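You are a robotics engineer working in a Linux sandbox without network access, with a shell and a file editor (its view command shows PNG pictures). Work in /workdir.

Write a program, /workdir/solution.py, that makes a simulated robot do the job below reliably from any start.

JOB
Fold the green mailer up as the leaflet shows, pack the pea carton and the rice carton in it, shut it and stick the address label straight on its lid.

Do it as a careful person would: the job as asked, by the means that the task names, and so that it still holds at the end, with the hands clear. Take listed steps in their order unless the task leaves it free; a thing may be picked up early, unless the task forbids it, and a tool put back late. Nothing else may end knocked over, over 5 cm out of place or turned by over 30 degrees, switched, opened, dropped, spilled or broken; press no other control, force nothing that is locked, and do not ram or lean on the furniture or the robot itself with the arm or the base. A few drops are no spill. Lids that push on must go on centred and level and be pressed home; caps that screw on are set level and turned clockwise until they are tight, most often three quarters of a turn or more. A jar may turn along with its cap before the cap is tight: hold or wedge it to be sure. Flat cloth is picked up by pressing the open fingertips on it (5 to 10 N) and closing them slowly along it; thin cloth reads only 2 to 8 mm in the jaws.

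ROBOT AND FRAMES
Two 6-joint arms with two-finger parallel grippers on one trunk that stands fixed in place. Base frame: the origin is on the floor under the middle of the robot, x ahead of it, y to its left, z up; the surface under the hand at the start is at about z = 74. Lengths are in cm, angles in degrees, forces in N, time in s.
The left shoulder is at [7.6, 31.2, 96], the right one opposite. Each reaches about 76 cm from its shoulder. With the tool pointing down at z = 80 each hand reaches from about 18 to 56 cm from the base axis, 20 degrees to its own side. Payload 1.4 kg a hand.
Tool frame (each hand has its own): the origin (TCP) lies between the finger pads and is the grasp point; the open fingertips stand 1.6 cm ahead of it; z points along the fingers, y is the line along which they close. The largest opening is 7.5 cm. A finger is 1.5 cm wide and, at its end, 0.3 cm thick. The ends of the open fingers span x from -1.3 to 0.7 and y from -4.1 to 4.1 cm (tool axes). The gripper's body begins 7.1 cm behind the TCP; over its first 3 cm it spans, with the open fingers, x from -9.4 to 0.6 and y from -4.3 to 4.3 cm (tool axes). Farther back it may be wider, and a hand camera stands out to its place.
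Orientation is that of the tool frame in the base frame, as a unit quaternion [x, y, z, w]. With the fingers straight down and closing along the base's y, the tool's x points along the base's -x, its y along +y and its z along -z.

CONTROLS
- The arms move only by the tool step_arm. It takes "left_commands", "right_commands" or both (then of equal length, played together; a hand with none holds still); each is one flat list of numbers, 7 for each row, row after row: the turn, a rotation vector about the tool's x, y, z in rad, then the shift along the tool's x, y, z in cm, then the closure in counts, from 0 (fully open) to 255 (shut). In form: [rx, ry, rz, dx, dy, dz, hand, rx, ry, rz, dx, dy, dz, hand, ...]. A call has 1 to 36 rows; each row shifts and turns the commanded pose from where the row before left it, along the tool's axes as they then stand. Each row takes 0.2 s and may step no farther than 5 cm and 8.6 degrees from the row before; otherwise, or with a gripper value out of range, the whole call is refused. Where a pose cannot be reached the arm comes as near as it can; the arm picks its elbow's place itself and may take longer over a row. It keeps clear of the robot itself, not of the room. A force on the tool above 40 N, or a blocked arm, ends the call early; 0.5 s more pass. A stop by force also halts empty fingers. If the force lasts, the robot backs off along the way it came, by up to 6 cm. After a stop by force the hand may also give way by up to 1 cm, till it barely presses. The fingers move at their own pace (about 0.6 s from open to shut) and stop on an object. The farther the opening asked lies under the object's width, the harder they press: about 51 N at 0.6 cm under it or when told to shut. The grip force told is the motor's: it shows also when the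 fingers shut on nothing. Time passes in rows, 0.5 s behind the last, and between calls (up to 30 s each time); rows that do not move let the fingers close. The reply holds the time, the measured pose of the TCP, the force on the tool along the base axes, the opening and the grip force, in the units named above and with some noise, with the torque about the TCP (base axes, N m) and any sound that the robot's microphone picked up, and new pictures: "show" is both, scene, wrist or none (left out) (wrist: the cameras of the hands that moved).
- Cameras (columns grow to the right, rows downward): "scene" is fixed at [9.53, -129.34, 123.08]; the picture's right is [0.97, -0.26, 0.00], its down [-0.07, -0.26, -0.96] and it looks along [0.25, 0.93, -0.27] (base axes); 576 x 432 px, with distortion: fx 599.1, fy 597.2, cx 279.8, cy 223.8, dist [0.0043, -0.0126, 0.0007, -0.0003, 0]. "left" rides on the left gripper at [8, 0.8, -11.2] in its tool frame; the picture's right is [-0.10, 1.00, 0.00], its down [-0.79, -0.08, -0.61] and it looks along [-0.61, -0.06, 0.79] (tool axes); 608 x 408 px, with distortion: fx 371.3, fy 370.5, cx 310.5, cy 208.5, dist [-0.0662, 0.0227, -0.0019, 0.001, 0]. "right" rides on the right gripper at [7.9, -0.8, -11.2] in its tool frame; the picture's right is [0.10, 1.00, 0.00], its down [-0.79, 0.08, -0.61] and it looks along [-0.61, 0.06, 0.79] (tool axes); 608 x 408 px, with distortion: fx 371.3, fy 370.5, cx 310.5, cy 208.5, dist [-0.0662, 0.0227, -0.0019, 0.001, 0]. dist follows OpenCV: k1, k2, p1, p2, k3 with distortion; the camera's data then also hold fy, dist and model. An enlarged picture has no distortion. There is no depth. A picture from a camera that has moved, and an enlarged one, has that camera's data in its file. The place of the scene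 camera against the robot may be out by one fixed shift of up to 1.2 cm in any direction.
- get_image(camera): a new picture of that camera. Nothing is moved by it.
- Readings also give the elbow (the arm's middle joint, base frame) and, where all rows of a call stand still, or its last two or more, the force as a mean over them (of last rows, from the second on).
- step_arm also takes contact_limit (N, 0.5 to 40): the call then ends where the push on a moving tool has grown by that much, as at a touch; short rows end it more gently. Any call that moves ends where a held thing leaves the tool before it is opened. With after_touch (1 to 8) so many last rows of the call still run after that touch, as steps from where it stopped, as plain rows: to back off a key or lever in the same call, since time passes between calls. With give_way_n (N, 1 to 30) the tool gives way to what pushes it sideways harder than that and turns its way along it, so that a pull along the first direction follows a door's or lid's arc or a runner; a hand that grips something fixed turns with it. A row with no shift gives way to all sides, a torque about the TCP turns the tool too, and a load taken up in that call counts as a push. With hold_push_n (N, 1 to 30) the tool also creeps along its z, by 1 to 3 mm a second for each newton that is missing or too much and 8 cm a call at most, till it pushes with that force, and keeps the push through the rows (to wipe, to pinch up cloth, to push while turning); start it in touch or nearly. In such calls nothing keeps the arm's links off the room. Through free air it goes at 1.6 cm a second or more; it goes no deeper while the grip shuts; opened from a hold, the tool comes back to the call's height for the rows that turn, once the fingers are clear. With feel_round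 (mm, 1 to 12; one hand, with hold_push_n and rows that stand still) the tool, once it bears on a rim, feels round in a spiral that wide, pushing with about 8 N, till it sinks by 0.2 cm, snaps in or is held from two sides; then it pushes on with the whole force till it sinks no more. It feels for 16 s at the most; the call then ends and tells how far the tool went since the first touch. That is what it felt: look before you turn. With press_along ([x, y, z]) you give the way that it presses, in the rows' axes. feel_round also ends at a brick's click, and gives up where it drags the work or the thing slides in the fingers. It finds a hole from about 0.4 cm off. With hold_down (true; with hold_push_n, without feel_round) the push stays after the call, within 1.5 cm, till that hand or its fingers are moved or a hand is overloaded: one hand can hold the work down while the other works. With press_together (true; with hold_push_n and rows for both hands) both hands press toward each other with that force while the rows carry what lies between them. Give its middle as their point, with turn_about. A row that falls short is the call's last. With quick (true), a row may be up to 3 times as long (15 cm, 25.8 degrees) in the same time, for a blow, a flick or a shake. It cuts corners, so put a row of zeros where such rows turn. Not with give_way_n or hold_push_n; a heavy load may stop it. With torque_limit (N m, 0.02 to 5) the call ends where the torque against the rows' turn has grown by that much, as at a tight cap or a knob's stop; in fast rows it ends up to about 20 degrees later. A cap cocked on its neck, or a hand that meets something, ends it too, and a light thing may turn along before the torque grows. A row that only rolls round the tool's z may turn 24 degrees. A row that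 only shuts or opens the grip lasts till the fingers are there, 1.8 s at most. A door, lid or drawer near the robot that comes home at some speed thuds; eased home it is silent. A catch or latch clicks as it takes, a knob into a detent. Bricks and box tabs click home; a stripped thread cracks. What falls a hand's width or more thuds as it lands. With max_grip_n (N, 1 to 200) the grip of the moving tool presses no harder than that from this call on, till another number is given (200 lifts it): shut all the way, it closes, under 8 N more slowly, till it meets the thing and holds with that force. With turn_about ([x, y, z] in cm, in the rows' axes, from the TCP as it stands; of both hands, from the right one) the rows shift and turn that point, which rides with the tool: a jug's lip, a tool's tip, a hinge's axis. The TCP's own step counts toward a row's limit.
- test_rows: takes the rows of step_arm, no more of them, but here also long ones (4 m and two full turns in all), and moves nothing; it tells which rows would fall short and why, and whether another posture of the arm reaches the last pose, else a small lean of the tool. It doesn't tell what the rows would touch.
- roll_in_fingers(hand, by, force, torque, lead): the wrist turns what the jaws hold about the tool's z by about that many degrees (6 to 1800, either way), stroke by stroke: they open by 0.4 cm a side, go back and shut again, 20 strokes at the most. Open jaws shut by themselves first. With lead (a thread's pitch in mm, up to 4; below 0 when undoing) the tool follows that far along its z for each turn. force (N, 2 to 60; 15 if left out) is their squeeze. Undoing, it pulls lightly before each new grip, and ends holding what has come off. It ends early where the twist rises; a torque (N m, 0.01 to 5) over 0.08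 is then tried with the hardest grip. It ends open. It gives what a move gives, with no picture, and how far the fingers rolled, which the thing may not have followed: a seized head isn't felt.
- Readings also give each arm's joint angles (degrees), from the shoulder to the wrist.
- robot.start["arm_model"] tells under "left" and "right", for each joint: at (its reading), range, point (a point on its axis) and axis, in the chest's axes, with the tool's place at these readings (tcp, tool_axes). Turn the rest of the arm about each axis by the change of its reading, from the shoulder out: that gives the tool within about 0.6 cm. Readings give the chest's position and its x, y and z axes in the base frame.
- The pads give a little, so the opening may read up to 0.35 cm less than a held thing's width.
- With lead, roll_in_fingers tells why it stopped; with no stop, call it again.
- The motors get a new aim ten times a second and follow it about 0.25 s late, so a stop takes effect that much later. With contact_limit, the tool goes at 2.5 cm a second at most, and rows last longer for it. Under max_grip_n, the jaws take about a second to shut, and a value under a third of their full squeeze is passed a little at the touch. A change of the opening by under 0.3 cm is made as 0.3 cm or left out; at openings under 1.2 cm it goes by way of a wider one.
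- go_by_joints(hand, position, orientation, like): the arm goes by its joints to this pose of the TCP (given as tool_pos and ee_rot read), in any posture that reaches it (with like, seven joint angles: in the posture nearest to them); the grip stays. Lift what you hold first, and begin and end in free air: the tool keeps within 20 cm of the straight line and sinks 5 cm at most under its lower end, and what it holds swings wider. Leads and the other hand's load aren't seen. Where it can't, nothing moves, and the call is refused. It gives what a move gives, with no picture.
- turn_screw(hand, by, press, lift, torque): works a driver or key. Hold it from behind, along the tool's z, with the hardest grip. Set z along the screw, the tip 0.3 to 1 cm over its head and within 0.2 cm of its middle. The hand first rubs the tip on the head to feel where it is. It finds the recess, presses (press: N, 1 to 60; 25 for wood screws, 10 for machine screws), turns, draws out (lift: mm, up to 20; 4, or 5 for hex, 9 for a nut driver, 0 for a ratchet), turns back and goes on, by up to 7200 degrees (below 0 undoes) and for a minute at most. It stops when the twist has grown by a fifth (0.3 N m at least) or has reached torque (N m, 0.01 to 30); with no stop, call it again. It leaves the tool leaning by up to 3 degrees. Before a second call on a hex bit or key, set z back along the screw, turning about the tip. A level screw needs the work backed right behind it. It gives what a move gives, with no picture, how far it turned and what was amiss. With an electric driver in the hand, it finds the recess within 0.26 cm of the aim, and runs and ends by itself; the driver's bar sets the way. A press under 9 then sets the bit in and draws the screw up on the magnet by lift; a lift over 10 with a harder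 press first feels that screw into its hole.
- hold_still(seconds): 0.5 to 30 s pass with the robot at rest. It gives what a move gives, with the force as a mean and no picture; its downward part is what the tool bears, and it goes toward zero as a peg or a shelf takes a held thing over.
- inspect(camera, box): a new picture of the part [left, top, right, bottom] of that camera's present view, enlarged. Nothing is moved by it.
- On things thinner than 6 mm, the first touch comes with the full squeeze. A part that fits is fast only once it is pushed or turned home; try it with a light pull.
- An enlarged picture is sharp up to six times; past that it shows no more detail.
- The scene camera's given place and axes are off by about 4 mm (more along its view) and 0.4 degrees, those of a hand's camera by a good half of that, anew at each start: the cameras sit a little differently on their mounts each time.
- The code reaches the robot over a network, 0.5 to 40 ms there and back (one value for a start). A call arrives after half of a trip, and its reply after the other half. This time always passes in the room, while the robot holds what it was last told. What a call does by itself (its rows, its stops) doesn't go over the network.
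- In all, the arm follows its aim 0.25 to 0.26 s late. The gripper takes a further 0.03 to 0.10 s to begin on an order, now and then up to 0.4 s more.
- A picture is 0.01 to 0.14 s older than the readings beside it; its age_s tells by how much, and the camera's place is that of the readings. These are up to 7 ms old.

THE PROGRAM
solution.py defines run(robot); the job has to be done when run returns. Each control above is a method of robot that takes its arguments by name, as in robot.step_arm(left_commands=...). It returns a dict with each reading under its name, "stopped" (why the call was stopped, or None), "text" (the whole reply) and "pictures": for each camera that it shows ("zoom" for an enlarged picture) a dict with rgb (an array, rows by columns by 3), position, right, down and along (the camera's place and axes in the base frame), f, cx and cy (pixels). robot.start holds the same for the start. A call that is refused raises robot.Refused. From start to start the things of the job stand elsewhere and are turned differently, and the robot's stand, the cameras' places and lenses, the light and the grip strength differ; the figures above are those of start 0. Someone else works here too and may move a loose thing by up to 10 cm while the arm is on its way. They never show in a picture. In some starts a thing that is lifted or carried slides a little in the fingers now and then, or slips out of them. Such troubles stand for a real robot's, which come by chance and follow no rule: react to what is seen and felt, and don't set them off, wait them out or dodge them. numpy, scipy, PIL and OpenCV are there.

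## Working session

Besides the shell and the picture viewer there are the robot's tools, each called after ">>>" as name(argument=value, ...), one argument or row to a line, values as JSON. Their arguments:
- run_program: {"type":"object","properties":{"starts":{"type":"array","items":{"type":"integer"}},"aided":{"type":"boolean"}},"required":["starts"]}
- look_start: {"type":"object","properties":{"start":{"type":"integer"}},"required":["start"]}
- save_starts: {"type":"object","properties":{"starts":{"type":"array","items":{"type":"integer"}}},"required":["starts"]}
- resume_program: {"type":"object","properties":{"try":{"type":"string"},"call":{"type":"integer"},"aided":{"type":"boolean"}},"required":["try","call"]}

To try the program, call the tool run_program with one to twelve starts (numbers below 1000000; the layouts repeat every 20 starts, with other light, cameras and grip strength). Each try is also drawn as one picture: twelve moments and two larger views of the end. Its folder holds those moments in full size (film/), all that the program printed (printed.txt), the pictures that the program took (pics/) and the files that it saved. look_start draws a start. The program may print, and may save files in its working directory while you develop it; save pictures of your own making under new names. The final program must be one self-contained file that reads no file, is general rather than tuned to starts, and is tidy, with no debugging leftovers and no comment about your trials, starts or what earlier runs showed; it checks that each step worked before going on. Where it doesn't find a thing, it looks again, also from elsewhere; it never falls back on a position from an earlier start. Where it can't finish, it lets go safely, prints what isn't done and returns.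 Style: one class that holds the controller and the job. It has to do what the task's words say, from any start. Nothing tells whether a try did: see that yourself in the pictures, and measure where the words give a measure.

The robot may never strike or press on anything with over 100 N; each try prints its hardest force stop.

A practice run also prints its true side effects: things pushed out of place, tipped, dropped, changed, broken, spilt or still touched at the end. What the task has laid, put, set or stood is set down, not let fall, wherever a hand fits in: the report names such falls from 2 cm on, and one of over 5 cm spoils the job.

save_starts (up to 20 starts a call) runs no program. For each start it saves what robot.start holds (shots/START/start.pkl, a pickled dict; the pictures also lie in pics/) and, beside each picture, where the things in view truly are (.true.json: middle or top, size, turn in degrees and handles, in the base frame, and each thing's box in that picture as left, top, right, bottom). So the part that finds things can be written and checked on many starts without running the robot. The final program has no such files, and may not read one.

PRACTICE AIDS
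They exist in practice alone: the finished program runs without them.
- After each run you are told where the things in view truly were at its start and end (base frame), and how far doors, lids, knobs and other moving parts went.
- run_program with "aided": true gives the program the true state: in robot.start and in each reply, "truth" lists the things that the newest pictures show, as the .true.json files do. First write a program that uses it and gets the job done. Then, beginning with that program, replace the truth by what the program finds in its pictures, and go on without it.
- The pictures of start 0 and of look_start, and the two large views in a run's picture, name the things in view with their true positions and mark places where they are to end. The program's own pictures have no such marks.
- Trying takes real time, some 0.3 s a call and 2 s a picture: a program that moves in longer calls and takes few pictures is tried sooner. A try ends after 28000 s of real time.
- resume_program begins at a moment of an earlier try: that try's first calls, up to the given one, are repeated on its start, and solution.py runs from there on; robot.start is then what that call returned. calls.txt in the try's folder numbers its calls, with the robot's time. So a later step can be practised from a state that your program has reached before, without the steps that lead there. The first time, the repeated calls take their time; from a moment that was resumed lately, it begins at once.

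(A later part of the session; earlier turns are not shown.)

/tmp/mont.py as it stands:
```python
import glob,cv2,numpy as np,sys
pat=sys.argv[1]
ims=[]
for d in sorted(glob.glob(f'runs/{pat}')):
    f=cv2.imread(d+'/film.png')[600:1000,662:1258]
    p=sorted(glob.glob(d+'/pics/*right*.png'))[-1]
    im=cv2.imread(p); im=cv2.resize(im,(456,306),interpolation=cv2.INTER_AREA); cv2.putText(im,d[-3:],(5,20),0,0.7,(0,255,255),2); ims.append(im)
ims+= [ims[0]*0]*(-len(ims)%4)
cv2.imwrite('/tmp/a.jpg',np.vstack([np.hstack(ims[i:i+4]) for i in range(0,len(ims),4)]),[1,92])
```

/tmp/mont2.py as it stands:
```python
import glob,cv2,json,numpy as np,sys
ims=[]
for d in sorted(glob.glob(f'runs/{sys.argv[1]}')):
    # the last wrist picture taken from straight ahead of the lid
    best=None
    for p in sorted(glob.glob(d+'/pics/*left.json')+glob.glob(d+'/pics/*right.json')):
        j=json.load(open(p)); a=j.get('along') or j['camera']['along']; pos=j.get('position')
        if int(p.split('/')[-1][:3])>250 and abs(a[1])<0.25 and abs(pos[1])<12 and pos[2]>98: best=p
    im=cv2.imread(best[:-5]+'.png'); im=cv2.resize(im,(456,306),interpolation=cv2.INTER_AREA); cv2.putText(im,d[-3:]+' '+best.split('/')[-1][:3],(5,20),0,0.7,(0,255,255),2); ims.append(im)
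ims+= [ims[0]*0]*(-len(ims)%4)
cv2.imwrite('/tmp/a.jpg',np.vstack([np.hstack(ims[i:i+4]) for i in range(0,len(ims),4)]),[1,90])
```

```bash
cd /workdir; cmp solution.py tools/final_127.py && echo same; timeout 40 python3 /tmp/mont.py '127_*'; cp /tmp/a.jpg /tmp/m1.jpg; timeout 40 python3 /tmp/mont2.py '127_*'; cp /tmp/a.jpg /tmp/m2.jpg; cat runs/127_start448/printed.txt; ls runs/127_start448/pics | tail -50 | tr '\n' ' '; grep -l "thud\|left the tool" runs/127_*/calls.txt
```

```text
same
Not finished: the label is not stuck on (the step failed each time); the steps after that are not done.
451_right.json 451_right.png 456_left.json 456_left.png 457_right.json 457_right.png 458_zoom.json 458_zoom.png 461_right.json 461_right.png 463_right.json 463_right.png 465_right.json 465_right.png 467_right.json 467_right.png 469_right.json 469_right.png 471_right.json 471_right.png 473_right.json 473_right.png 477_left.json 477_left.png 478_right.json 478_right.png 479_zoom.json 479_zoom.png 482_right.json 482_right.png 485_right.json 485_right.png 487_right.json 487_right.png 489_right.json 489_right.png 491_right.json 491_right.png 493_right.json 493_right.png 495_right.json 495_right.png 497_right.json 497_right.png 501_left.json 501_left.png 502_right.json 502_right.png 503_zoom.json 503_zoom.png 
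```

View /tmp/m1.jpg

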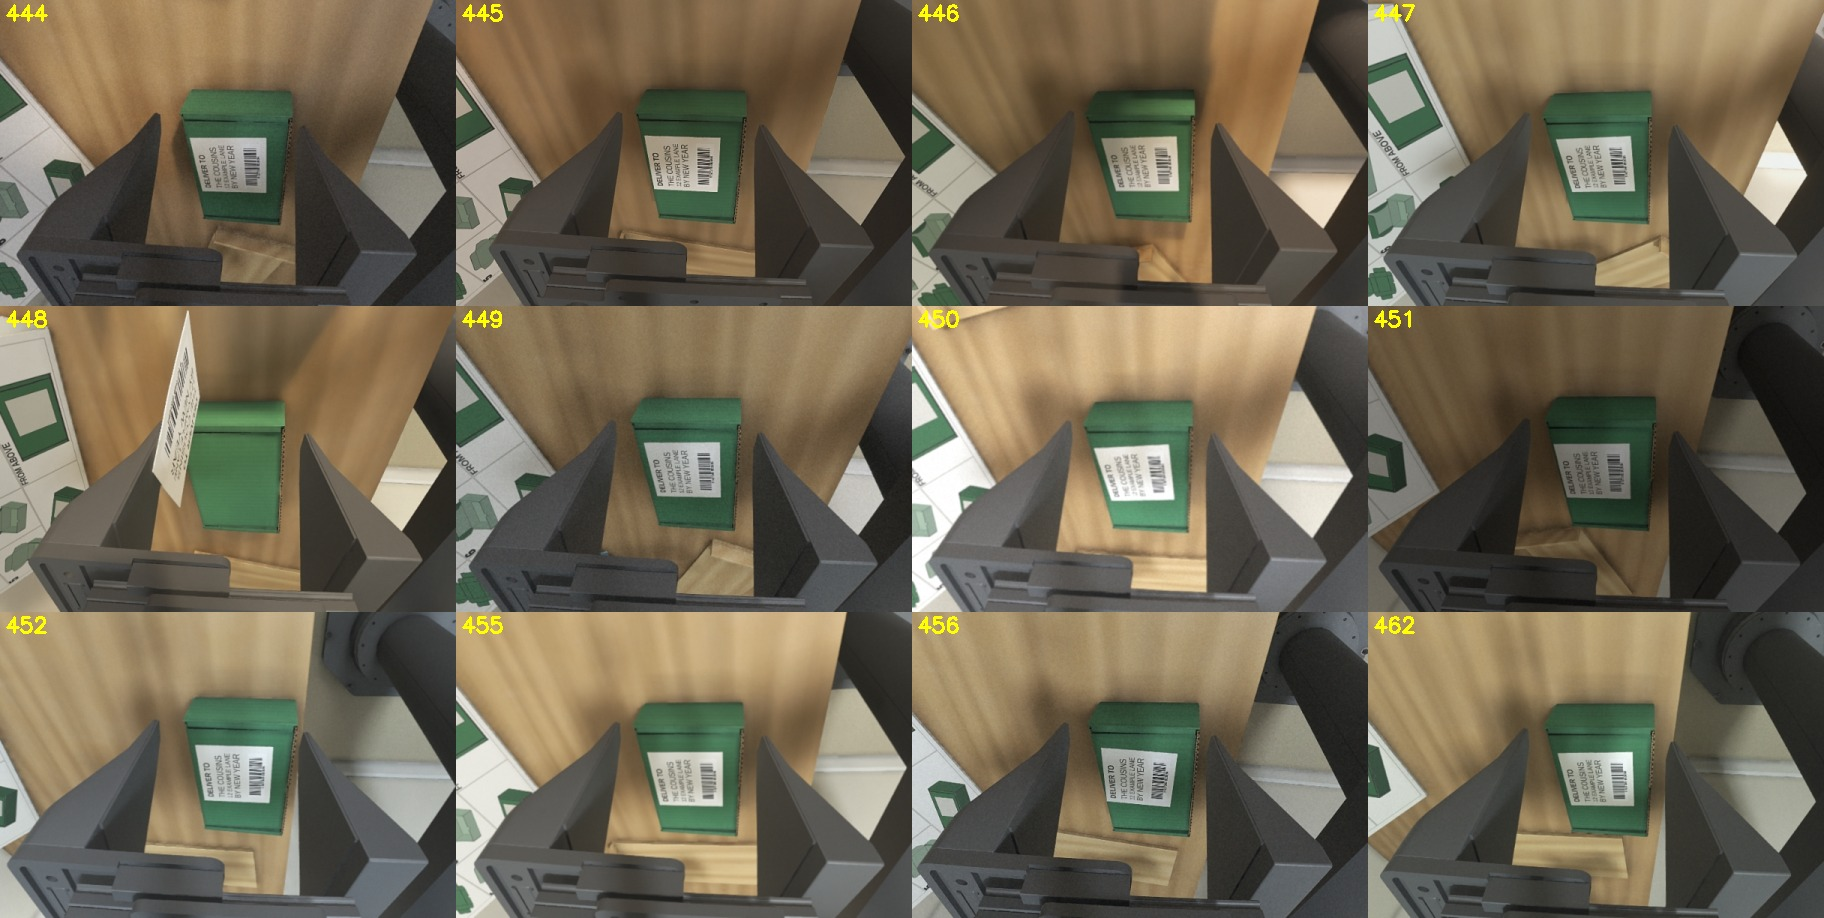

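View /tmp/m2.jpg

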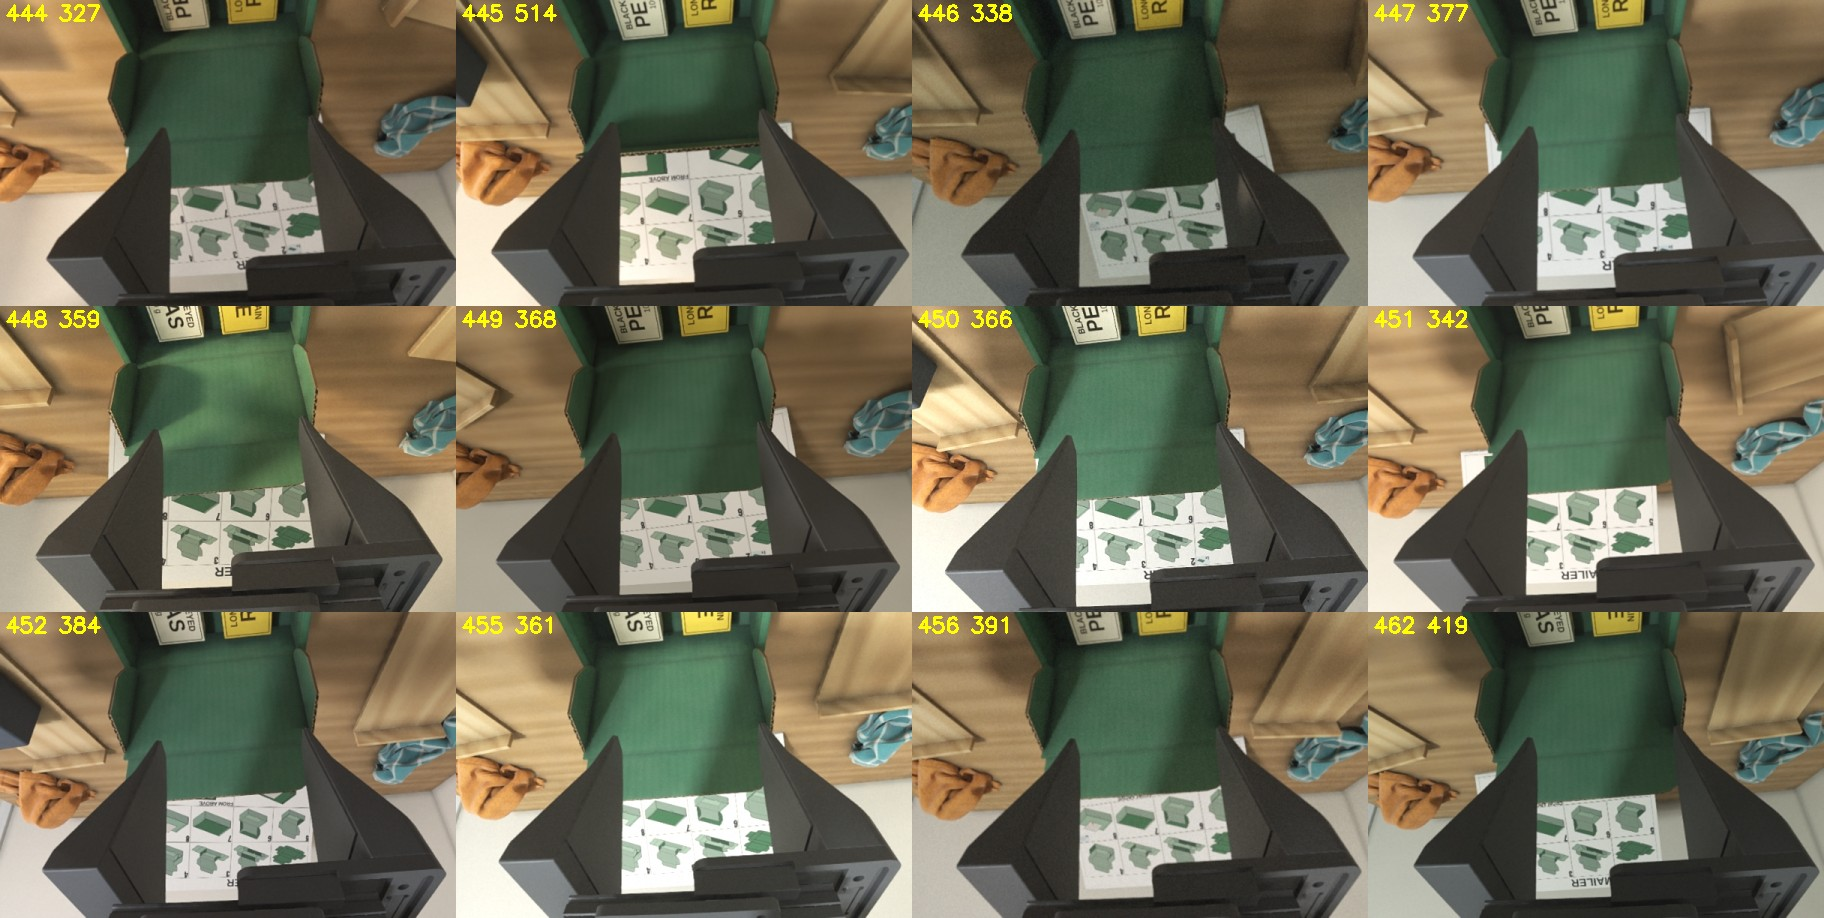

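View /workdir/runs/127_start448/film.png

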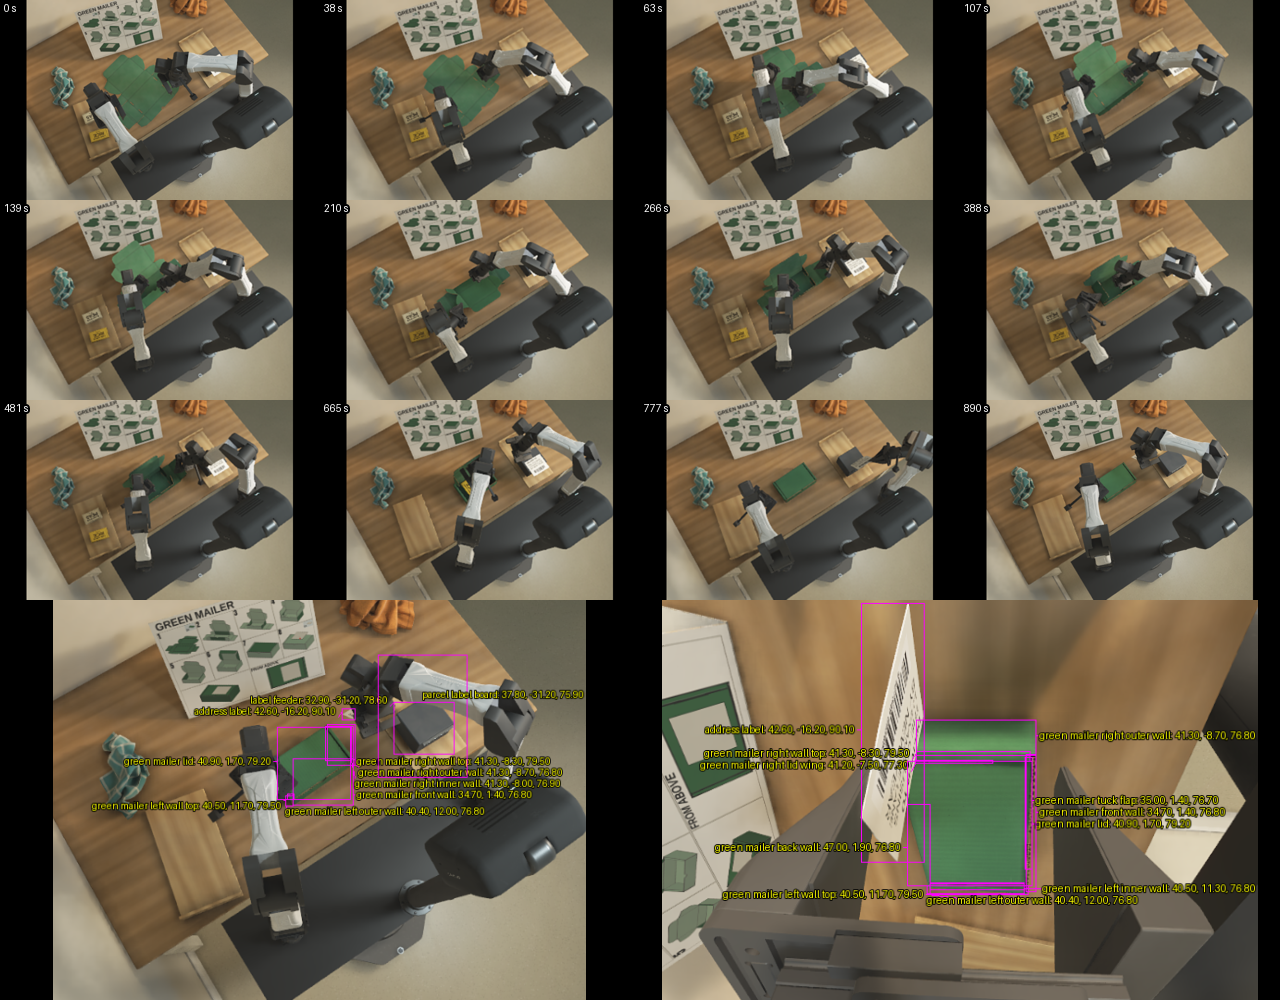

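```bash
cd /workdir/runs/127_start448; awk '$1+0>=366 && $1+0<=400' calls.txt | cut -c1-150; python3 - <<'E'
import glob,cv2,numpy as np
f=sorted(glob.glob('pics/*.png'),key=lambda p:int(p.split('/')[1].split('_')[0]))
f=[p for p in f if 385<=int(p.split('/')[1].split('_')[0])<=440][:20]
ims=[]
for p in f:
    im=cv2.resize(cv2.imread(p),(360,250)); cv2.putText(im,p[5:-4],(4,18),0,0.6,(0,255,255),2); ims.append(im)
ims+=[ims[0]*0]*(-len(ims)%5)
cv2.imwrite('/tmp/a.jpg',np.vstack([np.hstack(ims[i:i+5]) for i in range(0,len(ims),5)]))
E
```

```text
366 755.9 s test_rows
367 756.0 s test_rows
368 756.0 s test_rows
369 756.1 s test_rows
370 756.1 s test_rows
371 756.2 s test_rows
372 756.2 s test_rows
373 756.3 s test_rows
374 760.4 s step_arm
375 760.5 s get_image
376 764.3 s step_arm
377 771.9 s step_arm
378 775.9 s step_arm
379 777.0 s step_arm
380 780.6 s step_arm
381 780.6 s get_image
382 780.7 s inspect
383 782.6 s step_arm
384 786.3 s step_arm
385 791.1 s step_arm
386 791.2 s get_image
387 795.2 s step_arm
388 795.2 s get_image
389 797.2 s step_arm
390 797.3 s get_image
391 799.3 s step_arm
392 799.3 s get_image
393 803.3 s step_arm
394 803.4 s get_image
395 806.6 s step_arm
396 806.6 s get_image
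397 809.1 s step_arm
398 809.1 s get_image
399 812.3 s step_arm
400 812.3 s get_image
```

View /tmp/a.jpg

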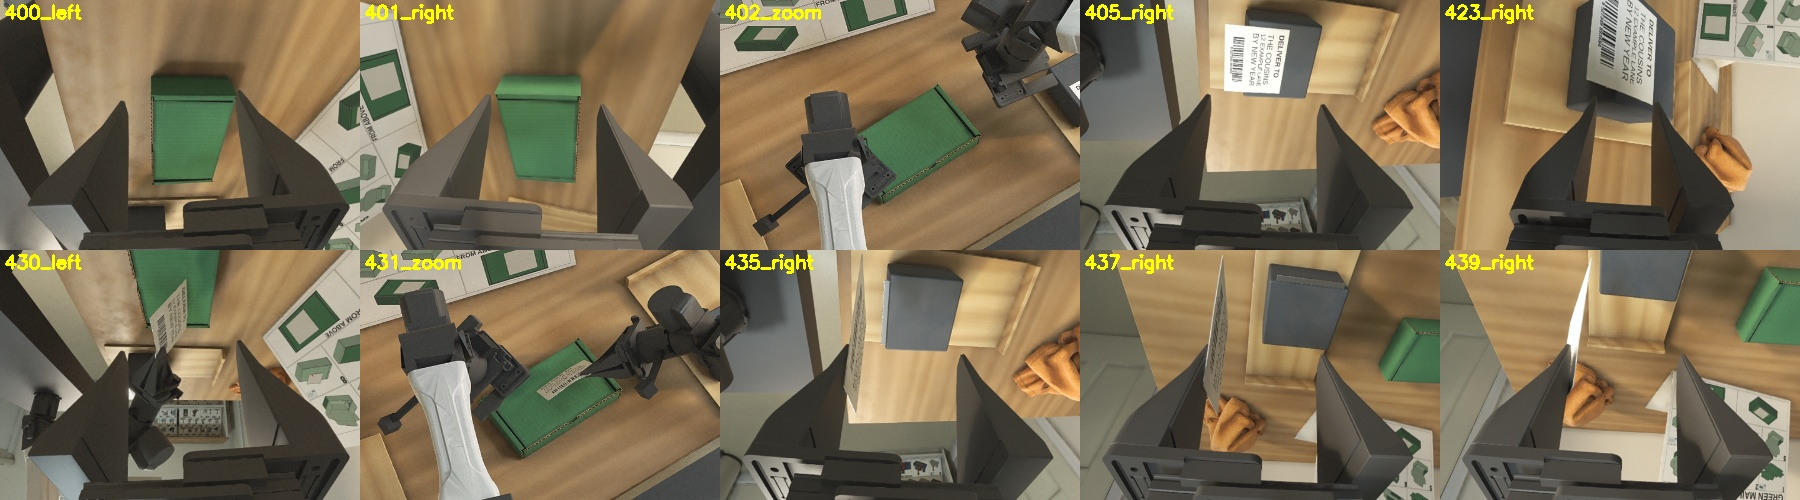

